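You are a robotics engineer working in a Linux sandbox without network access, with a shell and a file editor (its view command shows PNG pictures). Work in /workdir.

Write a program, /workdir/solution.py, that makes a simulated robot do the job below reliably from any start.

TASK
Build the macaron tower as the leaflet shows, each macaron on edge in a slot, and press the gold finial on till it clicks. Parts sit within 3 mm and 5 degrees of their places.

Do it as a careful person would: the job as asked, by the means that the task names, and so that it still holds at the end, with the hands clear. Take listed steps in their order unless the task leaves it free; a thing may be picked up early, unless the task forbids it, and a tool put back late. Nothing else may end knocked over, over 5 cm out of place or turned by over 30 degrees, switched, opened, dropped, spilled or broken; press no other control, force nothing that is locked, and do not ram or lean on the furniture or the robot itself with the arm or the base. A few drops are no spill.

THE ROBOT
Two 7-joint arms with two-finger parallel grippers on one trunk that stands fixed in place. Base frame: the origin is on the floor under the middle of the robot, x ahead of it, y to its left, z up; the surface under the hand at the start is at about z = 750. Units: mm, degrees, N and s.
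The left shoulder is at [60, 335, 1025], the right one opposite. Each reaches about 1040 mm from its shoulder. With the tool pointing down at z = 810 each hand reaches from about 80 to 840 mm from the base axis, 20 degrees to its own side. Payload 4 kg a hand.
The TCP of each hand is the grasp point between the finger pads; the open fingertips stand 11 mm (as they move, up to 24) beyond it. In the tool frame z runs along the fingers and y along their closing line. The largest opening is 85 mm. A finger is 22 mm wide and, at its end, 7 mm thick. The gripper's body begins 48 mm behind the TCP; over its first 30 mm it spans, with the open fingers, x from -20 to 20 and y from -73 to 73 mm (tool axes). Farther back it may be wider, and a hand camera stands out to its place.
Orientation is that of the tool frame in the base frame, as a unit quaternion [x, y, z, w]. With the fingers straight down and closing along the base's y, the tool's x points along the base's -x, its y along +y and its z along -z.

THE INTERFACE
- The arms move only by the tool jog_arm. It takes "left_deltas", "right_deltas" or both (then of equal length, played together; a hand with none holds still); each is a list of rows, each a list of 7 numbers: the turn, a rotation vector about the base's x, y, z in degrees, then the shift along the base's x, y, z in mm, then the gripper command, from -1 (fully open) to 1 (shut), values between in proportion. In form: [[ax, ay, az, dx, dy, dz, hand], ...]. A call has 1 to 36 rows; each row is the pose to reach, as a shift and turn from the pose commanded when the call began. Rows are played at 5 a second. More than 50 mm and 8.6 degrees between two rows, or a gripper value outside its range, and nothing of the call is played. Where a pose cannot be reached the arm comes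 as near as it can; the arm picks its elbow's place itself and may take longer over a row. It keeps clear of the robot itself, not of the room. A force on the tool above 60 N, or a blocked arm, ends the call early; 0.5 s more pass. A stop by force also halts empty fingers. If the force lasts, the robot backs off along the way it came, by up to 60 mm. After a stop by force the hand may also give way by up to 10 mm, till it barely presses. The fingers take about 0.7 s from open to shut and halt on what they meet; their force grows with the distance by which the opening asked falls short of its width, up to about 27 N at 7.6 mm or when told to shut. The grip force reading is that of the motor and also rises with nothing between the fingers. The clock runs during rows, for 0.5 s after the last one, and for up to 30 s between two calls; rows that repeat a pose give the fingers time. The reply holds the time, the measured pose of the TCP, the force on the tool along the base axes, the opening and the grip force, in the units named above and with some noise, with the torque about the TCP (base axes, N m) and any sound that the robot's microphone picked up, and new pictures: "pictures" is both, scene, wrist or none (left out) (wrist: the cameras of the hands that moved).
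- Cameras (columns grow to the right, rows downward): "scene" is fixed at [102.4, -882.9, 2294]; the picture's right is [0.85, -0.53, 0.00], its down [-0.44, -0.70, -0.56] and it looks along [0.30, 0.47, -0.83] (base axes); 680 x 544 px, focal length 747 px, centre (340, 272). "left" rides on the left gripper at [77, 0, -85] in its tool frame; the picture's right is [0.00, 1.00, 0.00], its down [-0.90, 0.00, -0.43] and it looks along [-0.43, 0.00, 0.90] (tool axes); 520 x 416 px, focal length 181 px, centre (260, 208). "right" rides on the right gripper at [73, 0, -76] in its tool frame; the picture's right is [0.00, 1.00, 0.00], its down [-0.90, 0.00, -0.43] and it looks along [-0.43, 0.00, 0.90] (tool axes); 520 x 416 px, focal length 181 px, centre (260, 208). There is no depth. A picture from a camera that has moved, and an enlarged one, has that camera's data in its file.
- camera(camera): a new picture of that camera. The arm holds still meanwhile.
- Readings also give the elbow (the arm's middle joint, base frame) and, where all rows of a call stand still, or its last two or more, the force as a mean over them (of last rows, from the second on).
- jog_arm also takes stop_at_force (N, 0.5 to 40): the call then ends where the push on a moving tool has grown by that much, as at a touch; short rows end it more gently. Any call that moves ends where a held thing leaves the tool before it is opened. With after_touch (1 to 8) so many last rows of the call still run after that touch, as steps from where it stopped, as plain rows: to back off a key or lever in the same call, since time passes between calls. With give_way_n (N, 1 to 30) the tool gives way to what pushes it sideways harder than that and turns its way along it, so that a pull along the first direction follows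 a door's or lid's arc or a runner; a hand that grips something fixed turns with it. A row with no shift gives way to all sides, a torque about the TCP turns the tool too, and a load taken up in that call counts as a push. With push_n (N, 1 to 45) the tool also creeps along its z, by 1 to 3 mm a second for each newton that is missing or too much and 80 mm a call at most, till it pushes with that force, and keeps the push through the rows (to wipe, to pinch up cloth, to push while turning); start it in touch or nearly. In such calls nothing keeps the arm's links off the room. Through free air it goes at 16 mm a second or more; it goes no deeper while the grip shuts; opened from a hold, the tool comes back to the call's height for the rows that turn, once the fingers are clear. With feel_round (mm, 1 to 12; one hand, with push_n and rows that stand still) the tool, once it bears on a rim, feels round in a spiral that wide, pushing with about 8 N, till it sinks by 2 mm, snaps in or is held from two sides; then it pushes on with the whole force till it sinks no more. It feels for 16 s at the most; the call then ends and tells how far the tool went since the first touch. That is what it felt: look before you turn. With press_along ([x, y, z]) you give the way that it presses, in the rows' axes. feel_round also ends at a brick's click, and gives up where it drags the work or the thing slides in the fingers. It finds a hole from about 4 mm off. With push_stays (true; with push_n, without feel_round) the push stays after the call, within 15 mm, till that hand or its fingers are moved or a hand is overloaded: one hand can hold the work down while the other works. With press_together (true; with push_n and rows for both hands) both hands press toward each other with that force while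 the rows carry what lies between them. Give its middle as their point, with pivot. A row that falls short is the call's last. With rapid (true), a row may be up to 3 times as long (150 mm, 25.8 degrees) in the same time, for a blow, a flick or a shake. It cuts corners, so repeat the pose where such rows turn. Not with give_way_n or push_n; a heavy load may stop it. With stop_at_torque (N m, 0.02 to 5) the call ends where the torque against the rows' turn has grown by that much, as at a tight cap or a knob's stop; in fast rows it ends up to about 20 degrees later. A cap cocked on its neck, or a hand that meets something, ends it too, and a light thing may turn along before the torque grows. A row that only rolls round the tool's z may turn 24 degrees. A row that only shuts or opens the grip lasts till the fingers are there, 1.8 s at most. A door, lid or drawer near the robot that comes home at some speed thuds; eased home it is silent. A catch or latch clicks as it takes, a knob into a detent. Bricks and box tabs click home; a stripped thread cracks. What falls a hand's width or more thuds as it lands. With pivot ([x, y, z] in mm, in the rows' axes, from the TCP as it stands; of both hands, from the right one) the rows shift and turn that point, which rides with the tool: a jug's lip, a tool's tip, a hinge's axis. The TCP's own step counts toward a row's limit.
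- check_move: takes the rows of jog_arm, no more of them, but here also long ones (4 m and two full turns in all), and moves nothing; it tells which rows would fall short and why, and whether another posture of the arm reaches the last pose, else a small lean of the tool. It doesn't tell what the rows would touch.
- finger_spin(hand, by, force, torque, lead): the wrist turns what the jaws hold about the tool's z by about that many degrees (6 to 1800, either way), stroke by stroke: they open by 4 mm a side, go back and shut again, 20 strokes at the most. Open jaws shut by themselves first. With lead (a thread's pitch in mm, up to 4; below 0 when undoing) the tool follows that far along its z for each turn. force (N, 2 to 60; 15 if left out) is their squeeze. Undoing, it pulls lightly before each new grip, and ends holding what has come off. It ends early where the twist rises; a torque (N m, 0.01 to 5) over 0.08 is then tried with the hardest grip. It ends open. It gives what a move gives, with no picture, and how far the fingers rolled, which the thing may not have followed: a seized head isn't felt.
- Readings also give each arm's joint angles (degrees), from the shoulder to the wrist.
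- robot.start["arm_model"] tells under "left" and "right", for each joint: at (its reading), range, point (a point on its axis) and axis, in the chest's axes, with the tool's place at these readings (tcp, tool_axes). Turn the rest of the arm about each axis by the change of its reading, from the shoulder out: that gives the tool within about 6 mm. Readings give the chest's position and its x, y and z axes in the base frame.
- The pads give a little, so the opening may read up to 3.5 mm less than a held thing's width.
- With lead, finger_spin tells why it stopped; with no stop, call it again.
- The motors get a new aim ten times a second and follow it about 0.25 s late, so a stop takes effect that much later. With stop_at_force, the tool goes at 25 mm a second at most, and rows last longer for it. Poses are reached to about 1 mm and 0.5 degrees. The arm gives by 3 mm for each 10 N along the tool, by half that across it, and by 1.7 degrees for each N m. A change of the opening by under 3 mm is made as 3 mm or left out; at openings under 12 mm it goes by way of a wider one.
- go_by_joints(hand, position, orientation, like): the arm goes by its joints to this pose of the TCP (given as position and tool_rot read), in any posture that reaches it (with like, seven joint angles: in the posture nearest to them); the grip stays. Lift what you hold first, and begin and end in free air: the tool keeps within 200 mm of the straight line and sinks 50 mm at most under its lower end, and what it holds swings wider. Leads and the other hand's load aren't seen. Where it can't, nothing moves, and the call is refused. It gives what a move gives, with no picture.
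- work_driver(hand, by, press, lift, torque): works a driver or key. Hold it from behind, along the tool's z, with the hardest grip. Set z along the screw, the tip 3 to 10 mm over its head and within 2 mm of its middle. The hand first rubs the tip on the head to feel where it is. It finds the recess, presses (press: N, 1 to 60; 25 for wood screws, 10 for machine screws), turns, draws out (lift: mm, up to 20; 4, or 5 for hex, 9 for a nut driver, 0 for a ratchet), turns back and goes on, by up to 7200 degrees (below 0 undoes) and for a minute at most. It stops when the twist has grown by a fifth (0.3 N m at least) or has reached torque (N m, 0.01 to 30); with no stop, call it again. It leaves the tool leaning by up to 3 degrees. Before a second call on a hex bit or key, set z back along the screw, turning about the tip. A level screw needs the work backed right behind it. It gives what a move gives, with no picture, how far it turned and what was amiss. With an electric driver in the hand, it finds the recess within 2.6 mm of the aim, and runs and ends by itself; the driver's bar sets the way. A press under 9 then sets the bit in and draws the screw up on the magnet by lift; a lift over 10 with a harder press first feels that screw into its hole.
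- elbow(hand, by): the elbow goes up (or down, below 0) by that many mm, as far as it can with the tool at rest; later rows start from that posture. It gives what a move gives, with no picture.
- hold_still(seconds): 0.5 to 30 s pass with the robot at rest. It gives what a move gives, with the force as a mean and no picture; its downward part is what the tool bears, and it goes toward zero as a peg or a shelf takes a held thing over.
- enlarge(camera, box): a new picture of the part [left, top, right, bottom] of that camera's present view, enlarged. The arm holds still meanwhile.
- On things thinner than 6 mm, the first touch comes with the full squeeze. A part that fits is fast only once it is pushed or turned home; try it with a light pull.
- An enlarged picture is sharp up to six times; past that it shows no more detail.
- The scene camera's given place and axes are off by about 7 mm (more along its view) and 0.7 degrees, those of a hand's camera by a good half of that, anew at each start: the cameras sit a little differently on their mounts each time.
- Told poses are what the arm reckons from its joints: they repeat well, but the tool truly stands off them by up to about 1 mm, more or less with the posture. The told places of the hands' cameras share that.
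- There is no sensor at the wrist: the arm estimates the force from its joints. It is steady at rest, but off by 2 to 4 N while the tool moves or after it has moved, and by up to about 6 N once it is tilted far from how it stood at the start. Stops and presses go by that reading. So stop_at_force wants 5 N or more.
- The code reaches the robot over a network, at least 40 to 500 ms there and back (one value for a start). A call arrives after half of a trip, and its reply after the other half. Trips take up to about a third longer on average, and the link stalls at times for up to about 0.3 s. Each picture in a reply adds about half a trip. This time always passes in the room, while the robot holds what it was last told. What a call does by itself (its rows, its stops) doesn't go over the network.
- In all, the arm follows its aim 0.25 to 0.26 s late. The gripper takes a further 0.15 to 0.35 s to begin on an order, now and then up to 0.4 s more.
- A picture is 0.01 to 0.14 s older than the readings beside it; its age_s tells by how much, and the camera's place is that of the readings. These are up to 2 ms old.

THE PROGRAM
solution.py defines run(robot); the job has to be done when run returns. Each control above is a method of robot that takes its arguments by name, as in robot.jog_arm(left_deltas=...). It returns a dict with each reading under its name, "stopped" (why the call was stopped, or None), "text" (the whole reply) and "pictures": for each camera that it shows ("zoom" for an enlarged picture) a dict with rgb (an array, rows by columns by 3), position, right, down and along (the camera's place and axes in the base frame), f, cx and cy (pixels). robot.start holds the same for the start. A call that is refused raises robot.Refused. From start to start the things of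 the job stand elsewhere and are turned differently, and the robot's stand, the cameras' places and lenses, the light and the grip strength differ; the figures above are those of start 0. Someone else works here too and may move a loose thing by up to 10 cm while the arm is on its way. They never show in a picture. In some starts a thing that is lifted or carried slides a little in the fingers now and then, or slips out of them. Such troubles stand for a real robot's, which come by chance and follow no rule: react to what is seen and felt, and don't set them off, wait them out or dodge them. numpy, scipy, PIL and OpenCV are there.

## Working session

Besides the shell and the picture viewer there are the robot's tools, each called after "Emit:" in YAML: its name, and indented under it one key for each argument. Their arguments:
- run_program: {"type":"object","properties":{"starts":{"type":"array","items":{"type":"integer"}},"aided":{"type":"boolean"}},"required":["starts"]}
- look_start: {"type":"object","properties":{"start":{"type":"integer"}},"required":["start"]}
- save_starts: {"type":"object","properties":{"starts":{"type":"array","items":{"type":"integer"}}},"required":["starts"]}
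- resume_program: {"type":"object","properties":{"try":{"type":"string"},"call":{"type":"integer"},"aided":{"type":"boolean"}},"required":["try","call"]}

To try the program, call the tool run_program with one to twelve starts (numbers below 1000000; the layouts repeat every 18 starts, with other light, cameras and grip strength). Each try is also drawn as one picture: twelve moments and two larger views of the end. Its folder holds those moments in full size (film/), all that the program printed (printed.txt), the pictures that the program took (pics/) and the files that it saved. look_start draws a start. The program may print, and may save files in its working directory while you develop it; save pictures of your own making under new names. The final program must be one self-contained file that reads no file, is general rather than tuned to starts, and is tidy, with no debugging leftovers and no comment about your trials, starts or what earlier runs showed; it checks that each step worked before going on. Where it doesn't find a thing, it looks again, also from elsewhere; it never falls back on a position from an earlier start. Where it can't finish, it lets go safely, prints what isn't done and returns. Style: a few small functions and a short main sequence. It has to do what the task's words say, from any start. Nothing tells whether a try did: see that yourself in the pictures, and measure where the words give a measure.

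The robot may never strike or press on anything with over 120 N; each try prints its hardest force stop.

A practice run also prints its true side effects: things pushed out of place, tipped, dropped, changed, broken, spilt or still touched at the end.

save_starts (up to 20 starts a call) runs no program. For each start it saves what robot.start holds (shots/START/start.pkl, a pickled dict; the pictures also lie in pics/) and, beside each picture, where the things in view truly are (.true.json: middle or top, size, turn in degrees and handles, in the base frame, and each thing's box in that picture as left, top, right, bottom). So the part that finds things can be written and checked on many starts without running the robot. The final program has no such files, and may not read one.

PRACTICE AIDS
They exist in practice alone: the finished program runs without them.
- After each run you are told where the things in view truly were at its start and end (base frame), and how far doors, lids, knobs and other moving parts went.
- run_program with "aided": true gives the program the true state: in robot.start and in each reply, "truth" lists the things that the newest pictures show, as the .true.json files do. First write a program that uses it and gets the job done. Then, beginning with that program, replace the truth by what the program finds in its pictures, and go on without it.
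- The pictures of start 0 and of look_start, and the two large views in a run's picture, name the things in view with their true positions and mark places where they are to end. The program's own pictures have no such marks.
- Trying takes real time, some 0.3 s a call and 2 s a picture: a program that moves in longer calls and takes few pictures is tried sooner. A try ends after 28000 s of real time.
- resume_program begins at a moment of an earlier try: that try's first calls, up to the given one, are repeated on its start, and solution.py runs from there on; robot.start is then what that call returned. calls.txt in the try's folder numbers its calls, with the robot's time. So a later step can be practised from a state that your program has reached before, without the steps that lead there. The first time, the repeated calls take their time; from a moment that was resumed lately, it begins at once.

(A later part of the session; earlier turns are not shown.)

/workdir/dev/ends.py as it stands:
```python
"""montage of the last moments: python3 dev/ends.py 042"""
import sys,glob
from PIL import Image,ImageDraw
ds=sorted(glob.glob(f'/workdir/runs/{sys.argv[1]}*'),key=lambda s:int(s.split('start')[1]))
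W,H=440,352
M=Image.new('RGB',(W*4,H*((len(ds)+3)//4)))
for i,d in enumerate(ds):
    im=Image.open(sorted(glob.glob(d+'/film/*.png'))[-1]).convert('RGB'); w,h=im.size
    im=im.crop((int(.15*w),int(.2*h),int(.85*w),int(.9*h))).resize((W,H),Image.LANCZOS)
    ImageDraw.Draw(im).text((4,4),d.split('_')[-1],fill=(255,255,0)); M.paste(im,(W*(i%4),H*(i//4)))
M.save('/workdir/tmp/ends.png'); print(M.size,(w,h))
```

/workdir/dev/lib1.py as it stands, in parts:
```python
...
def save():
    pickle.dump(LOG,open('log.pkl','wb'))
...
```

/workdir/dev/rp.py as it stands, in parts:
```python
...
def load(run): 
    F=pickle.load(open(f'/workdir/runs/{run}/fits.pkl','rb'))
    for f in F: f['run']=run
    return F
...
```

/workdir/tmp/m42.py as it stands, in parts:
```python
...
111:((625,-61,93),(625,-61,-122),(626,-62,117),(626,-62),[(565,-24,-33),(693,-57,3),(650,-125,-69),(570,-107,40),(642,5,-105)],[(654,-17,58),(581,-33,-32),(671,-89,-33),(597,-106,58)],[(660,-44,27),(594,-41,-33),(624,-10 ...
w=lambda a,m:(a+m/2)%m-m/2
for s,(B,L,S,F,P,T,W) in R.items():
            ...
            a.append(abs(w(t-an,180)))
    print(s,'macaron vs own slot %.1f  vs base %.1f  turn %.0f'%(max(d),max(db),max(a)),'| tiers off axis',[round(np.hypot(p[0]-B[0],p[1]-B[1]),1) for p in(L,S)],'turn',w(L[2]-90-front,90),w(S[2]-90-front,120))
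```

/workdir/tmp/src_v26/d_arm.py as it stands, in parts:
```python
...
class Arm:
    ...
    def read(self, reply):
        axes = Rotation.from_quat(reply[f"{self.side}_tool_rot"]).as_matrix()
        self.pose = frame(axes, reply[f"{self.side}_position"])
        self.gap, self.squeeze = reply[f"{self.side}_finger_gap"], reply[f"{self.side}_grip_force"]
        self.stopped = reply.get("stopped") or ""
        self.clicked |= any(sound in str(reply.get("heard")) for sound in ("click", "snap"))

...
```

Emit:
run_program:
  starts: [180,181,182,183,184,185,186,187,188,189,190,191]

```text
start 180: the program ran to its end; ended at 976 s after 858 calls; force stops 0; side effects: none; picture: runs/047_start180/film.png
truly, at the start (base frame, mm): tower base middle [640.0, -13.0, 773.0], turned -80.0 degrees; tower column middle [435.0, 233.0, 776.0], turned -134.0 degrees; large tier middle [768.0, 252.0, 768.0], turned -90.0 degrees; tower column middle [521.0, -397.0, 776.0], turned -154.0 degrees; small tier middle [753.0, -338.0, 768.0], turned -76.0 degrees; purple macaron middle [559.0, 274.0, 780.0], turned 3.0 degrees; purple macaron middle [483.0, -258.0, 780.0], turned 11.0 degrees; purple macaron middle [639.0, 162.0, 780.0], turned 3.0 degrees; purple macaron middle [545.0, -187.0, 780.0], turned 11.0 degrees; purple macaron middle [565.0, 158.0, 780.0], turned 3.0 degrees; teal macaron middle [556.0, -244.0, 780.0], turned 11.0 degrees; teal macaron middle [562.0, 216.0, 780.0], turned 3.0 degrees; teal macaron middle [633.0, 278.0, 780.0], turned 3.0 degrees; teal macaron middle [494.0, -315.0, 780.0], turned 11.0 degrees; white macaron middle [473.0, -201.0, 780.0], turned 11.0 degrees; white macaron middle [636.0, 220.0, 780.0], turned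 3.0 degrees
truly, at the end (base frame, mm): tower base middle [640.0, -13.0, 773.0], turned -80.0 degrees; large tier middle [640.0, -13.0, 842.0], turned -81.0 degrees; small tier middle [641.0, -13.0, 906.0], turned -79.0 degrees; purple macaron middle [607.0, 49.0, 784.0], turned -62.0 degrees; purple macaron middle [570.0, -24.0, 784.0], turned 10.0 degrees; teal macaron middle [631.0, 39.0, 848.0], turned -80.0 degrees; teal macaron middle [588.0, -21.0, 848.0], turned 9.0 degrees; white macaron middle [654.0, 23.0, 912.0], turned 71.0 degrees; white macaron middle [666.0, -43.0, 912.0], turned -49.0 degrees; white macaron middle [602.0, -21.0, 912.0], turned 11.0 degrees; tower finial middle [641.0, -13.0, 941.0], turned -110.0 degrees; macaron rack middle [520.0, -251.0, 763.0], turned -79.0 degrees; macaron rack middle [599.0, 218.0, 763.0], turned -87.0 degrees
Trying again: the fingers missed the small tier.
The tower is built.

start 181: the program ran to its end; ended at 1070 s after 782 calls; force stops 0; side effects: none; picture: runs/047_start181/film.png
truly, at the start (base frame, mm): tower base middle [510.0, -61.0, 773.0], turned -98.0 degrees; tower column middle [471.0, 127.0, 776.0], turned -66.0 degrees; large tier middle [834.0, 288.0, 768.0], turned 123.0 degrees; tower column middle [409.0, -442.0, 776.0], turned 105.0 degrees; small tier middle [745.0, -240.0, 768.0], turned 100.0 degrees; purple macaron middle [551.0, 210.0, 780.0], turned 9.0 degrees; purple macaron middle [481.0, -307.0, 780.0], turned 20.0 degrees; purple macaron middle [641.0, 107.0, 780.0], turned 9.0 degrees; purple macaron middle [531.0, -227.0, 780.0], turned 20.0 degrees; purple macaron middle [568.0, 95.0, 780.0], turned 9.0 degrees; teal macaron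 middle [550.0, -281.0, 780.0], turned 20.0 degrees; teal macaron middle [560.0, 153.0, 780.0], turned 9.0 degrees; teal macaron middle [624.0, 221.0, 780.0], turned 9.0 degrees; teal macaron middle [501.0, -361.0, 780.0], turned 20.0 degrees; white macaron middle [461.0, -252.0, 780.0], turned 20.0 degrees; white macaron middle [633.0, 164.0, 780.0], turned 9.0 degrees
truly, at the end (base frame, mm): tower base middle [510.0, -61.0, 773.0], turned -98.0 degrees; tower column middle [510.0, -61.0, 810.0], turned -40.0 degrees; large tier middle [510.0, -61.0, 842.0], turned -8.0 degrees; tower column middle [510.0, -61.0, 874.0], turned 98.0 degrees; small tier middle [511.0, -61.0, 906.0], turned 142.0 degrees; purple macaron middle [439.0, -51.0, 784.0], turned -8.0 degrees; purple macaron middle [560.0, -108.0, 784.0], turned -44.0 degrees; purple macaron middle [479.0, -125.0, 784.0], turned 65.0 degrees; teal macaron middle [503.0, -115.0, 848.0], turned 82.0 degrees; teal macaron middle [455.0, -54.0, 848.0], turned -8.0 degrees; teal macaron middle [517.0, -9.0, 848.0], turned -98.0 degrees; teal macaron middle [563.0, -68.0, 848.0], turned -9.0 degrees; white macaron middle [536.0, -28.0, 912.0], turned 52.0 degrees; white macaron middle [526.0, -99.0, 912.0], turned -68.0 degrees; white macaron middle [470.0, -55.0, 912.0], turned -8.0 degrees; tower finial middle [511.0, -61.0, 941.0], turned -73.0 degrees
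The tower is built.

start 182: the program ran to its end; ended at 928 s after 788 calls; force stops 0; side effects: none; picture: runs/047_start182/film.png
truly, at the start (base frame, mm): tower base middle [690.0, 49.0, 773.0], turned -176.0 degrees; tower column middle [523.0, 388.0, 776.0], turned 75.0 degrees; large tier middle [833.0, 389.0, 768.0], turned 18.0 degrees; tower column middle [402.0, -264.0, 776.0], turned -7.0 degrees; small tier middle [854.0, -261.0, 768.0], turned 154.0 degrees; purple macaron middle [553.0, 318.0, 780.0], turned 0.0 degrees; purple macaron middle [557.0, -190.0, 780.0], turned -33.0 degrees; purple macaron middle [627.0, 202.0, 780.0], turned 0.0 degrees; purple macaron middle [650.0, -181.0, 780.0], turned -33.0 degrees; purple macaron middle [553.0, 202.0, 780.0], turned 0.0 degrees; teal macaron middle [619.0, -229.0, 780.0], turned -33.0 degrees; teal macaron middle [553.0, 260.0, 780.0], turned 0.0 degrees; teal macaron middle [627.0, 318.0, 780.0], turned 0.0 degrees; teal macaron middle [525.0, -238.0, 780.0], turned -33.0 degrees; white macaron middle [588.0, -141.0, 780.0], turned -33.0 degrees; white macaron middle [627.0, 260.0, 780.0], turned 0.0 degrees
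truly, at the end (base frame, mm): tower base middle [690.0, 49.0, 773.0], turned -176.0 degrees; large tier middle [691.0, 49.0, 842.0], turned -15.0 degrees; small tier middle [692.0, 49.0, 906.0], turned 136.0 degrees; purple macaron middle [734.0, -4.0, 784.0], turned -50.0 degrees; purple macaron middle [654.0, -9.0, 784.0], turned 58.0 degrees; teal macaron middle [640.0, 63.0, 848.0], turned -14.0 degrees; teal macaron middle [677.0, -5.0, 848.0], turned 75.0 degrees; white macaron middle [651.0, 58.0, 912.0], turned -14.0 degrees; white macaron middle [702.0, 12.0, 912.0], turned -74.0 degrees; white macaron middle [719.0, 77.0, 912.0], turned 48.0 degrees; tower finial middle [692.0, 49.0, 941.0], turned -101.0 degrees; macaron rack middle [590.0, 260.0, 763.0], turned -90.0 degrees; macaron rack middle [588.0, -210.0, 763.0], turned -123.0 degrees
The tower is built.

start 183: the program ran to its end; ended at 1021 s after 794 calls; force stops 0; side effects: none; picture: runs/047_start183/film.png
truly, at the start (base frame, mm): tower base middle [625.0, -61.0, 773.0], turned 93.0 degrees; tower column middle [508.0, 101.0, 776.0], turned 44.0 degrees; large tier middle [876.0, 292.0, 768.0], turned -11.0 degrees; tower column middle [502.0, -448.0, 776.0], turned -142.0 degrees; small tier middle [684.0, -271.0, 768.0], turned 75.0 degrees; purple macaron middle [598.0, 213.0, 780.0], turned -3.0 degrees; purple macaron middle [456.0, -290.0, 780.0], turned 4.0 degrees; purple macaron middle [667.0, 93.0, 780.0], turned -3.0 degrees; purple macaron middle [526.0, -227.0, 780.0], turned 4.0 degrees; purple macaron middle [593.0, 97.0, 780.0], turned -3.0 degrees; teal macaron middle [530.0, -285.0, 780.0], turned 4.0 degrees; teal macaron middle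 [595.0, 155.0, 780.0], turned -3.0 degrees; teal macaron middle [672.0, 209.0, 780.0], turned -3.0 degrees; teal macaron middle [461.0, -348.0, 780.0], turned 4.0 degrees; white macaron middle [452.0, -232.0, 780.0], turned 4.0 degrees; white macaron middle [669.0, 151.0, 780.0], turned -3.0 degrees
truly, at the end (base frame, mm): tower base middle [625.0, -61.0, 773.0], turned 93.0 degrees; large tier middle [625.0, -62.0, 842.0], turned -123.0 degrees; small tier middle [626.0, -61.0, 906.0], turned 117.0 degrees; purple macaron middle [565.0, -23.0, 784.0], turned -32.0 degrees; purple macaron middle [693.0, -56.0, 784.0], turned 3.0 degrees; purple macaron middle [650.0, -125.0, 784.0], turned -69.0 degrees; purple macaron middle [570.0, -106.0, 784.0], turned 40.0 degrees; purple macaron middle [643.0, 5.0, 784.0], turned -105.0 degrees; teal macaron middle [656.0, -15.0, 848.0], turned 57.0 degrees; teal macaron middle [670.0, -91.0, 848.0], turned -33.0 degrees; teal macaron middle [582.0, -33.0, 848.0], turned -33.0 degrees; teal macaron middle [597.0, -106.0, 848.0], turned 57.0 degrees; white macaron middle [660.0, -44.0, 912.0], turned 27.0 degrees; white macaron middle [593.0, -40.0, 912.0], turned -32.0 degrees; white macaron middle [623.0, -101.0, 912.0], turned 88.0 degrees; tower finial middle [626.0, -61.0, 941.0], turned 83.0 degrees
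The tower is built.

start 184: the program ran to its end; ended at 1410 s after 945 calls; force stops 0; side effects: none; picture: runs/047_start184/film.png
truly, at the start (base frame, mm): tower base middle [574.0, -3.0, 773.0], turned -100.0 degrees; tower column middle [739.0, 282.0, 776.0], turned -176.0 degrees; large tier middle [815.0, 93.0, 768.0], turned -79.0 degrees; tower column middle [676.0, -419.0, 776.0], turned 96.0 degrees; small tier middle [798.0, -327.0, 768.0], turned -75.0 degrees; purple macaron middle [594.0, 298.0, 780.0], turned -7.0 degrees; purple macaron middle [566.0, -221.0, 780.0], turned -2.0 degrees; purple macaron middle [653.0, 174.0, 780.0], turned -7.0 degrees; purple macaron middle [642.0, -165.0, 780.0], turned -2.0 degrees; purple macaron middle [580.0, 183.0, 780.0], turned -7.0 degrees; teal macaron middle [640.0, -223.0, 780.0], turned -2.0 degrees; teal macaron middle [587.0, 241.0, 780.0], turned -7.0 degrees; teal macaron middle [668.0, 289.0, 780.0], turned -7.0 degrees; teal macaron middle [564.0, -278.0, 780.0], turned -2.0 degrees; white macaron middle [568.0, -163.0, 780.0], turned -2.0 degrees; white macaron middle [660.0, 231.0, 780.0], turned -7.0 degrees
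truly, at the end (base frame, mm): tower base middle [574.0, -3.0, 773.0], turned -100.0 degrees; large tier middle [575.0, -4.0, 842.0], turned -100.0 degrees; small tier middle [574.0, -3.0, 906.0], turned 19.0 degrees; purple macaron middle [639.0, 27.0, 784.0], turned 26.0 degrees; purple macaron middle [622.0, -53.0, 784.0], turned -47.0 degrees; purple macaron middle [504.0, 9.0, 784.0], turned -10.0 degrees; purple macaron middle [541.0, -65.0, 784.0], turned 61.0 degrees; purple macaron middle [565.0, 66.0, 784.0], turned -83.0 degrees; teal macaron middle [565.0, -57.0, 848.0], turned 80.0 degrees; teal macaron middle [521.0, 5.0, 848.0], turned -9.0 degrees; teal macaron middle [584.0, 49.0, 848.0], turned -101.0 degrees; white macaron middle [536.0, 5.0, 912.0], turned -11.0 degrees; white macaron middle [588.0, -42.0, 912.0], turned -71.0 degrees; white macaron middle [600.0, 28.0, 912.0], turned 49.0 degrees; tower finial middle [574.0, -3.0, 941.0], turned 50.0 degrees; macaron rack middle [603.0, -222.0, 763.0], turned -92.0 degrees
Trying again: the small tier slipped out of the fingers.
Trying again: the finial slipped out of the fingers.
The tower is built.

start 185: the program ran to its end; ended at 989 s after 794 calls; force stops 0; side effects: none; picture: runs/047_start185/film.png
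truly, at the start (base frame, mm): tower base middle [649.0, 0.0, 773.0], turned -86.0 degrees; tower column middle [478.0, 115.0, 776.0], turned 92.0 degrees; large tier middle [807.0, 357.0, 768.0], turned 156.0 degrees; tower column middle [727.0, -179.0, 776.0], turned -166.0 degrees; small tier middle [774.0, -359.0, 768.0], turned 1.0 degrees; purple macaron middle [569.0, 290.0, 780.0], turned -10.0 degrees; purple macaron middle [464.0, -243.0, 780.0], turned 18.0 degrees; purple macaron middle [621.0, 163.0, 780.0], turned -10.0 degrees; purple macaron middle [516.0, -165.0, 780.0], turned 18.0 degrees; purple macaron middle [548.0, 176.0, 780.0], turned -10.0 degrees; teal macaron middle [534.0, -221.0, 780.0], turned 18.0 degrees; teal macaron middle [558.0, 233.0, 780.0], turned -10.0 degrees; teal macaron middle [642.0, 277.0, 780.0], turned -10.0 degrees; teal macaron middle [481.0, -298.0, 780.0], turned 18.0 degrees; white macaron middle [446.0, -188.0, 780.0], turned 18.0 degrees; white macaron middle [631.0, 220.0, 780.0], turned -10.0 degrees
truly, at the end (base frame, mm): tower base middle [649.0, 0.0, 773.0], turned -86.0 degrees; large tier middle [650.0, 1.0, 842.0], turned 93.0 degrees; small tier middle [650.0, 1.0, 906.0], turned 34.0 degrees; purple macaron middle [708.0, -36.0, 784.0], turned -33.0 degrees; purple macaron middle [632.0, -66.0, 784.0], turned 76.0 degrees; purple macaron middle [580.0, -4.0, 784.0], turned 4.0 degrees; teal macaron middle [597.0, -2.0, 848.0], turned 3.0 degrees; teal macaron middle [652.0, -55.0, 848.0], turned 93.0 degrees; white macaron middle [668.0, 36.0, 912.0], turned 64.0 degrees; white macaron middle [673.0, -34.0, 912.0], turned -56.0 degrees; white macaron middle [612.0, -2.0, 912.0], turned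 4.0 degrees; tower finial middle [650.0, 1.0, 941.0], turned -94.0 degrees; macaron rack middle [499.0, -232.0, 763.0], turned -72.0 degrees; macaron rack middle [595.0, 227.0, 763.0], turned -100.0 degrees
The tower is built.

start 186: the program ran to its end; ended at 964 s after 794 calls; force stops 0; side effects: none; picture: runs/047_start186/film.png
truly, at the start (base frame, mm): tower base middle [654.0, 44.0, 773.0], turned -91.0 degrees; tower column middle [480.0, 49.0, 776.0], turned -98.0 degrees; large tier middle [778.0, 384.0, 768.0], turned 99.0 degrees; tower column middle [386.0, -331.0, 776.0], turned -59.0 degrees; small tier middle [740.0, -155.0, 768.0], turned -94.0 degrees; purple macaron middle [480.0, 328.0, 780.0], turned -18.0 degrees; purple macaron middle [499.0, -172.0, 780.0], turned -4.0 degrees; purple macaron middle [514.0, 195.0, 780.0], turned -18.0 degrees; purple macaron middle [577.0, -119.0, 780.0], turned -4.0 degrees; purple macaron middle [444.0, 218.0, 780.0], turned -18.0 degrees; teal macaron middle [573.0, -177.0, 780.0], turned -4.0 degrees; teal macaron middle [462.0, 273.0, 780.0], turned -18.0 degrees; teal macaron middle [550.0, 305.0, 780.0], turned -18.0 degrees; teal macaron middle [495.0, -230.0, 780.0], turned -4.0 degrees; white macaron middle [503.0, -114.0, 780.0], turned -4.0 degrees; white macaron middle [532.0, 250.0, 780.0], turned -18.0 degrees
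truly, at the end (base frame, mm): tower base middle [654.0, 44.0, 773.0], turned -91.0 degrees; large tier middle [655.0, 44.0, 842.0], turned 89.0 degrees; small tier middle [655.0, 44.0, 906.0], turned -88.0 degrees; purple macaron middle [584.0, 45.0, 784.0], turned 0.0 degrees; purple macaron middle [710.0, 83.0, 784.0], turned 35.0 degrees; purple macaron middle [634.0, 110.0, 784.0], turned -73.0 degrees; teal macaron middle [602.0, 46.0, 848.0], turned 0.0 degrees; teal macaron middle [656.0, 97.0, 848.0], turned -91.0 degrees; white macaron middle [674.0, 79.0, 912.0], turned 63.0 degrees; white macaron middle [676.0, 11.0, 912.0], turned -58.0 degrees; white macaron middle [616.0, 42.0, 912.0], turned 2.0 degrees; tower finial middle [655.0, 44.0, 941.0], turned 3.0 degrees; macaron rack middle [497.0, 261.0, 763.0], turned -108.0 degrees; macaron rack middle [536.0, -178.0, 763.0], turned -94.0 degrees
The tower is built.

start 187: the program ran to its end; ended at 972 s after 879 calls; force stops 0; side effects: none; picture: runs/047_start187/film.png
truly, at the start (base frame, mm): tower base middle [612.0, -49.0, 773.0], turned -89.0 degrees; tower column middle [528.0, 335.0, 776.0], turned -113.0 degrees; large tier middle [801.0, 275.0, 768.0], turned -24.0 degrees; tower column middle [698.0, -550.0, 776.0], turned 13.0 degrees; small tier middle [828.0, -391.0, 768.0], turned -135.0 degrees; purple macaron middle [532.0, 230.0, 780.0], turned -10.0 degrees; purple macaron middle [451.0, -298.0, 780.0], turned 34.0 degrees; purple macaron middle [584.0, 103.0, 780.0], turned -10.0 degrees; purple macaron middle [480.0, -208.0, 780.0], turned 34.0 degrees; purple macaron middle [512.0, 116.0, 780.0], turned -10.0 degrees; teal macaron middle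 [513.0, -256.0, 780.0], turned 34.0 degrees; teal macaron middle [522.0, 173.0, 780.0], turned -10.0 degrees; teal macaron middle [605.0, 217.0, 780.0], turned -10.0 degrees; teal macaron middle [484.0, -346.0, 780.0], turned 34.0 degrees; white macaron middle [419.0, -250.0, 780.0], turned 34.0 degrees; white macaron middle [595.0, 160.0, 780.0], turned -10.0 degrees
truly, at the end (base frame, mm): tower base middle [612.0, -49.0, 773.0], turned -89.0 degrees; large tier middle [613.0, -49.0, 842.0], turned -89.0 degrees; small tier middle [614.0, -49.0, 906.0], turned -90.0 degrees; purple macaron middle [543.0, -50.0, 784.0], turned 1.0 degrees; purple macaron middle [592.0, -114.0, 784.0], turned 73.0 degrees; purple macaron middle [669.0, -6.0, 784.0], turned 37.0 degrees; purple macaron middle [590.0, 16.0, 784.0], turned -71.0 degrees; teal macaron middle [560.0, -50.0, 848.0], turned 1.0 degrees; teal macaron middle [612.0, 3.0, 848.0], turned -89.0 degrees; white macaron middle [633.0, -15.0, 912.0], turned 60.0 degrees; white macaron middle [635.0, -84.0, 912.0], turned -60.0 degrees; white macaron middle [574.0, -48.0, 912.0], turned 0.0 degrees; tower finial middle [614.0, -49.0, 941.0], turned -80.0 degrees; macaron rack middle [482.0, -277.0, 763.0], turned -56.0 degrees; macaron rack middle [558.0, 166.0, 763.0], turned -100.0 degrees
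Trying again: the fingers missed the small tier.
The tower is built.

start 188: the program ran to its end; ended at 1094 s after 853 calls; force stops 0; side effects: none; picture: runs/047_start188/film.png
truly, at the start (base frame, mm): tower base middle [701.0, 37.0, 773.0], turned 82.0 degrees; tower column middle [410.0, 263.0, 776.0], turned -82.0 degrees; large tier middle [586.0, 476.0, 768.0], turned 12.0 degrees; tower column middle [592.0, -204.0, 776.0], turned -41.0 degrees; small tier middle [884.0, -275.0, 768.0], turned 98.0 degrees; purple macaron middle [536.0, 310.0, 780.0], turned 13.0 degrees; purple macaron middle [453.0, -69.0, 780.0], turned 9.0 degrees; purple macaron middle [635.0, 214.0, 780.0], turned 13.0 degrees; purple macaron middle [517.0, 0.0, 780.0], turned 9.0 degrees; purple macaron middle [563.0, 197.0, 780.0], turned 13.0 degrees; teal macaron middle [526.0, -58.0, 780.0], turned 9.0 degrees; teal macaron middle [550.0, 254.0, 780.0], turned 13.0 degrees; teal macaron middle [608.0, 327.0, 780.0], turned 13.0 degrees; teal macaron middle [462.0, -127.0, 780.0], turned 9.0 degrees; white macaron middle [444.0, -12.0, 780.0], turned 9.0 degrees; white macaron middle [622.0, 271.0, 780.0], turned 13.0 degrees
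truly, at the end (base frame, mm): tower base middle [701.0, 37.0, 773.0], turned 82.0 degrees; large tier middle [701.0, 36.0, 842.0], turned -152.0 degrees; small tier middle [701.0, 37.0, 906.0], turned 178.0 degrees; purple macaron middle [652.0, 85.0, 784.0], turned -45.0 degrees; purple macaron middle [732.0, 101.0, 784.0], turned 64.0 degrees; purple macaron middle [713.0, -31.0, 784.0], turned -80.0 degrees; purple macaron middle [640.0, 5.0, 784.0], turned 28.0 degrees; teal macaron middle [747.0, 62.0, 848.0], turned 28.0 degrees; teal macaron middle [727.0, -11.0, 848.0], turned -62.0 degrees; teal macaron middle [676.0, 82.0, 848.0], turned -62.0 degrees; teal macaron middle [654.0, 12.0, 848.0], turned 28.0 degrees; white macaron middle [735.0, 17.0, 912.0], turned -31.0 degrees; white macaron middle [703.0, 78.0, 912.0], turned 88.0 degrees; white macaron middle [665.0, 18.0, 912.0], turned 28.0 degrees; tower finial middle [701.0, 37.0, 941.0], turned 84.0 degrees; macaron rack middle [586.0, 262.0, 763.0], turned -77.0 degrees
Trying again: the fingers missed the large tier.
The tower is built.

start 189: the program ran to its end; ended at 904 s after 813 calls; force stops 0; side effects: none; picture: runs/047_start189/film.png
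truly, at the start (base frame, mm): tower base middle [595.0, -15.0, 773.0], turned 88.0 degrees; tower column middle [687.0, 387.0, 776.0], turned -25.0 degrees; large tier middle [865.0, 342.0, 768.0], turned -82.0 degrees; tower column middle [489.0, -381.0, 776.0], turned 93.0 degrees; small tier middle [769.0, -319.0, 768.0], turned 5.0 degrees; purple macaron middle [572.0, 286.0, 780.0], turned 4.0 degrees; purple macaron middle [527.0, -257.0, 780.0], turned -5.0 degrees; purple macaron middle [653.0, 175.0, 780.0], turned 4.0 degrees; purple macaron middle [606.0, -207.0, 780.0], turned -5.0 degrees; purple macaron middle [579.0, 170.0, 780.0], turned 4.0 degrees; teal macaron middle [601.0, -264.0, 780.0], turned -5.0 degrees; teal macaron middle [576.0, 228.0, 780.0], turned 4.0 degrees; teal macaron middle [646.0, 291.0, 780.0], turned 4.0 degrees; teal macaron middle [522.0, -315.0, 780.0], turned -5.0 degrees; white macaron middle [533.0, -200.0, 780.0], turned -5.0 degrees; white macaron middle [649.0, 233.0, 780.0], turned 4.0 degrees
truly, at the end (base frame, mm): tower base middle [595.0, -15.0, 773.0], turned 88.0 degrees; large tier middle [596.0, -15.0, 842.0], turned -147.0 degrees; small tier middle [597.0, -14.0, 906.0], turned 64.0 degrees; purple macaron middle [537.0, -54.0, 784.0], turned 32.0 degrees; purple macaron middle [666.0, -18.0, 784.0], turned -2.0 degrees; purple macaron middle [614.0, -83.0, 784.0], turned 106.0 degrees; purple macaron middle [541.0, 28.0, 784.0], turned -38.0 degrees; teal macaron middle [625.0, -59.0, 848.0], turned -57.0 degrees; teal macaron middle [551.0, -44.0, 848.0], turned 33.0 degrees; white macaron middle [564.0, -35.0, 912.0], turned 34.0 degrees; white macaron middle [595.0, 24.0, 912.0], turned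 -86.0 degrees; white macaron middle [634.0, -33.0, 912.0], turned -26.0 degrees; tower finial middle [597.0, -14.0, 941.0], turned -73.0 degrees; macaron rack middle [564.0, -261.0, 763.0], turned -96.0 degrees; macaron rack middle [612.0, 230.0, 763.0], turned -86.0 degrees
The tower is built.

start 190: the program ran to its end; ended at 1401 s after 815 calls; force stops 0; side effects: none; picture: runs/047_start190/film.png
truly, at the start (base frame, mm): tower base middle [722.0, 45.0, 773.0], turned -94.0 degrees; tower column middle [639.0, 414.0, 776.0], turned 11.0 degrees; large tier middle [834.0, 386.0, 768.0], turned -86.0 degrees; tower column middle [592.0, -365.0, 776.0], turned -100.0 degrees; small tier middle [850.0, -330.0, 768.0], turned -143.0 degrees; purple macaron middle [554.0, 308.0, 780.0], turned 15.0 degrees; purple macaron middle [554.0, -213.0, 780.0], turned -3.0 degrees; purple macaron middle [655.0, 215.0, 780.0], turned 15.0 degrees; purple macaron middle [630.0, -159.0, 780.0], turned -3.0 degrees; purple macaron middle [584.0, 196.0, 780.0], turned 15.0 degrees; teal macaron middle [628.0, -217.0, 780.0], turned -3.0 degrees; teal macaron middle [569.0, 252.0, 780.0], turned 15.0 degrees; teal macaron middle [625.0, 327.0, 780.0], turned 15.0 degrees; teal macaron middle [551.0, -271.0, 780.0], turned -3.0 degrees; white macaron middle [556.0, -155.0, 780.0], turned -3.0 degrees; white macaron middle [640.0, 271.0, 780.0], turned 15.0 degrees
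truly, at the end (base frame, mm): tower base middle [722.0, 45.0, 773.0], turned -94.0 degrees; large tier middle [722.0, 45.0, 842.0], turned -94.0 degrees; small tier middle [723.0, 45.0, 906.0], turned -93.0 degrees; purple macaron middle [704.0, 115.0, 784.0], turned -76.0 degrees; purple macaron middle [695.0, -21.0, 784.0], turned 68.0 degrees; purple macaron middle [775.0, 1.0, 784.0], turned -40.0 degrees; purple macaron middle [782.0, 83.0, 784.0], turned 32.0 degrees; purple macaron middle [654.0, 50.0, 784.0], turned -4.0 degrees; teal macaron middle [718.0, -8.0, 848.0], turned -94.0 degrees; teal macaron middle [727.0, 100.0, 848.0], turned 86.0 degrees; teal macaron middle [667.0, 50.0, 848.0], turned -4.0 degrees; white macaron middle [683.0, 48.0, 912.0], turned -4.0 degrees; white macaron middle [740.0, 10.0, 912.0], turned -63.0 degrees; white macaron middle [746.0, 79.0, 912.0], turned 57.0 degrees; tower finial middle [723.0, 45.0, 941.0], turned 135.0 degrees; macaron rack middle [605.0, 261.0, 763.0], turned -75.0 degrees
The tower is built.

start 191: the program ran to its end; ended at 1116 s after 794 calls; force stops 0; side effects: none; picture: runs/047_start191/film.png
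truly, at the start (base frame, mm): tower base middle [696.0, 36.0, 773.0], turned -92.0 degrees; tower column middle [815.0, 423.0, 776.0], turned -82.0 degrees; large tier middle [857.0, 292.0, 768.0], turned -89.0 degrees; tower column middle [666.0, -437.0, 776.0], turned 85.0 degrees; small tier middle [867.0, -319.0, 768.0], turned 2.0 degrees; purple macaron middle [644.0, 343.0, 780.0], turned -10.0 degrees; purple macaron middle [653.0, -180.0, 780.0], turned 0.0 degrees; purple macaron middle [697.0, 216.0, 780.0], turned -10.0 degrees; purple macaron middle [727.0, -122.0, 780.0], turned 0.0 degrees; purple macaron middle [624.0, 229.0, 780.0], turned -10.0 degrees; teal macaron middle [727.0, -180.0, 780.0], turned 0.0 degrees; teal macaron middle [634.0, 286.0, 780.0], turned -10.0 degrees; teal macaron middle [717.0, 331.0, 780.0], turned -10.0 degrees; teal macaron middle [653.0, -238.0, 780.0], turned 0.0 degrees; white macaron middle [653.0, -122.0, 780.0], turned 0.0 degrees; white macaron middle [707.0, 273.0, 780.0], turned -10.0 degrees
truly, at the end (base frame, mm): tower base middle [696.0, 36.0, 773.0], turned -92.0 degrees; tower column middle [696.0, 36.0, 874.0], turned 138.0 degrees; large tier middle [696.0, 36.0, 842.0], turned -90.0 degrees; small tier middle [696.0, 36.0, 906.0], turned 29.0 degrees; purple macaron middle [676.0, 102.0, 784.0], turned -74.0 degrees; purple macaron middle [754.0, 75.0, 784.0], turned 34.0 degrees; purple macaron middle [750.0, -6.0, 784.0], turned -38.0 degrees; purple macaron middle [673.0, -29.0, 784.0], turned 70.0 degrees; purple macaron middle [626.0, 39.0, 784.0], turned -3.0 degrees; teal macaron middle [696.0, -19.0, 848.0], turned 90.0 degrees; teal macaron middle [749.0, 35.0, 848.0], turned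 0.0 degrees; teal macaron middle [696.0, 92.0, 848.0], turned -90.0 degrees; teal macaron middle [643.0, 36.0, 848.0], turned 0.0 degrees; white macaron middle [717.0, 69.0, 912.0], turned 60.0 degrees; white macaron middle [715.0, 2.0, 912.0], turned -60.0 degrees; white macaron middle [655.0, 37.0, 912.0], turned 0.0 degrees
The tower is built.
```

```bash
cd /workdir && python3 dev/ends.py 047 && cat > dev/full.py <<'E'
"""the hand-camera views of each plate when full: python3 dev/full.py 047"""
import sys,glob,json,cv2,numpy as np
from PIL import Image,ImageDraw
ds=sorted(glob.glob(f'/workdir/runs/{sys.argv[1]}*'),key=lambda s:int(s.split('start')[1]))
W,H=290,232; M=Image.new('RGB',(W*6,H*((len(ds)*2+5)//6)))
for i,d in enumerate(ds):
    best={}
    for p in sorted(glob.glob(d+'/pics/*_zoom.png'),key=lambda p:int(p.split('/')[-1].split('_')[0])):
        j=json.load(open(p[:-3]+'json'))
        if j['position'][2]<950: continue
        a=np.float32(Image.open(p).convert('RGB').resize((130,104))); r,g,b=a.transpose(2,0,1); l=a.mean(2)+10
        m={'p':((r+b)/2-g)/l>.2,'t':((g-r)/l>.45)}
        for k,n,o in(('p',5,'t'),('t',4,None)):
            c,_,st,_=cv2.connectedComponentsWithStats(cv2.morphologyEx(np.uint8(m[k]),cv2.MORPH_CLOSE,np.ones((5,5))))
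            big=np.sort(st[1:,4])[::-1]
            if len(big)>=n and big[n-1]>best.get(k,(0,))[0] and big[0]<900: best[k]=(big[n-1],p)
    for q,k in enumerate('pt'):
        if k in best:
            im=Image.open(best[k][1]).convert('RGB').resize((W,H),Image.LANCZOS); ImageDraw.Draw(im).text((3,3),d.split('_')[-1]+' '+best[k][1].split('/')[-1],fill=(255,255,0)); n=2*i+q; M.paste(im,(W*(n%6),H*(n//6)))
M.save('/workdir/tmp/full.png')
E
python3 dev/full.py 047
python3 - <<'E'
s=open('/workdir/tmp/m42.py').read(); tail=s[s.index('w=lambda'):]
import numpy as np
R={180:((640,-13,-80),(640,-13,-81),(641,-13,-79),0,[(607,49,-62),(570,-24,10)],[(631,39,-80),(588,-21,9)],[(654,23,71),(666,-43,-49),(602,-21,11)]),
181:((510,-61,-98),(510,-61,-8),(511,-61,142),0,[(439,-51,-8),(560,-108,-44),(479,-125,65)],[(503,-115,82),(455,-54,-8),(517,-9,-98),(563,-68,-9)],[(536,-28,52),(526,-99,-68),(470,-55,-8)]),
182:((690,49,-176),(691,49,-15),(692,49,136),0,[(734,-4,-50),(654,-9,58)],[(640,63,-14),(677,-5,75)],[(651,58,-14),(702,12,-74),(719,77,48)]),
183:((625,-61,93),(625,-62,-123),(626,-61,117),0,[(565,-23,-32),(693,-56,3),(650,-125,-69),(570,-106,40),(643,5,-105)],[(656,-15,57),(670,-91,-33),(582,-33,-33),(597,-106,57)],[(660,-44,27),(593,-40,-32),(623,-101,88)]),
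184:((574,-3,-100),(575,-4,-100),(574,-3,19),0,[(639,27,26),(622,-53,-47),(504,9,-10),(541,-65,61),(565,66,-83)],[(565,-57,80),(521,5,-9),(584,49,-101)],[(536,5,-11),(588,-42,-71),(600,28,49)]),
185:((649,0,-86),(650,1,93),(650,1,34),0,[(708,-36,-33),(632,-66,76),(580,-4,4)],[(597,-2,3),(652,-55,93)],[(668,36,64),(673,-34,-56),(612,-2,4)]),
186:((654,44,-91),(655,44,89),(655,44,-88),0,[(584,45,0),(710,83,35),(634,110,-73)],[(602,46,0),(656,97,-91)],[(674,79,63),(676,11,-58),(616,42,2)]),
187:((612,-49,-89),(613,-49,-89),(614,-49,-90),0,[(543,-50,1),(592,-114,73),(669,-6,37),(590,16,-71)],[(560,-50,1),(612,3,-89)],[(633,-15,60),(635,-84,-60),(574,-48,0)]),
188:((701,37,82),(701,36,-152),(701,37,178),0,[(652,85,-45),(732,101,64),(713,-31,-80),(640,5,28)],[(747,62,28),(727,-11,-62),(676,82,-62),(654,12,28)],[(735,17,-31),(703,78,88),(665,18,28)]),
189:((595,-15,88),(596,-15,-147),(597,-14,64),0,[(537,-54,32),(666,-18,-2),(614,-83,106),(541,28,-38)],[(625,-59,-57),(551,-44,33)],[(564,-35,34),(595,24,-86),(634,-33,-26)]),
190:((722,45,-94),(722,45,-94),(723,45,-93),0,[(704,115,-76),(695,-21,68),(775,1,-40),(782,83,32),(654,50,-4)],[(718,-8,-94),(727,100,86),(667,50,-4)],[(683,48,-4),(740,10,-63),(746,79,57)]),
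191:((696,36,-92),(696,36,-90),(696,36,29),0,[(676,102,-74),(754,75,34),(750,-6,-38),(673,-29,70),(626,39,-3)],[(696,-19,90),(749,35,0),(696,92,-90),(643,36,0)],[(717,69,60),(715,2,-60),(655,37,0)])}
exec(tail.replace('round(np.hypot(p[0]-B[0],p[1]-B[1]),1)','float(round(np.hypot(p[0]-B[0],p[1]-B[1]),1))'))
E
```

```text
(1760, 1056) (640, 400)
180 macaron vs own slot 1.8  vs base 1.8  turn 1 | tiers off axis [0.0, 1.0] turn -1.0 1.0
181 macaron vs own slot 1.7  vs base 2.0  turn 1 | tiers off axis [0.0, 1.0] turn 0.0 0.0
182 macaron vs own slot 2.3  vs base 2.6  turn 2 | tiers off axis [1.0, 2.0] turn -1.0 0.0
183 macaron vs own slot 2.3  vs base 2.7  turn 1 | tiers off axis [1.0, 1.0] turn 0.0 0.0
184 macaron vs own slot 2.2  vs base 2.2  turn 1 | tiers off axis [1.4, 0.0] turn 0.0 -1.0
185 macaron vs own slot 2.2  vs base 3.0  turn 1 | tiers off axis [1.4, 1.4] turn -1.0 0.0
186 macaron vs own slot 1.8  vs base 3.4  turn 4 | tiers off axis [1.0, 1.0] turn 0.0 3.0
187 macaron vs own slot 2.0  vs base 2.6  turn 1 | tiers off axis [1.0, 2.0] turn 0.0 -1.0
188 macaron vs own slot 1.8  vs base 2.7  turn 1 | tiers off axis [1.0, 0.0] turn 0.0 0.0
189 macaron vs own slot 2.1  vs base 3.2  turn 2 | tiers off axis [1.0, 2.2] turn -1.0 0.0
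190 macaron vs own slot 2.3  vs base 2.3  turn 1 | tiers off axis [0.0, 1.0] turn 0.0 1.0
191 macaron vs own slot 2.0  vs base 2.8  turn 2 | tiers off axis [0.0, 0.0] turn 2.0 1.0
```

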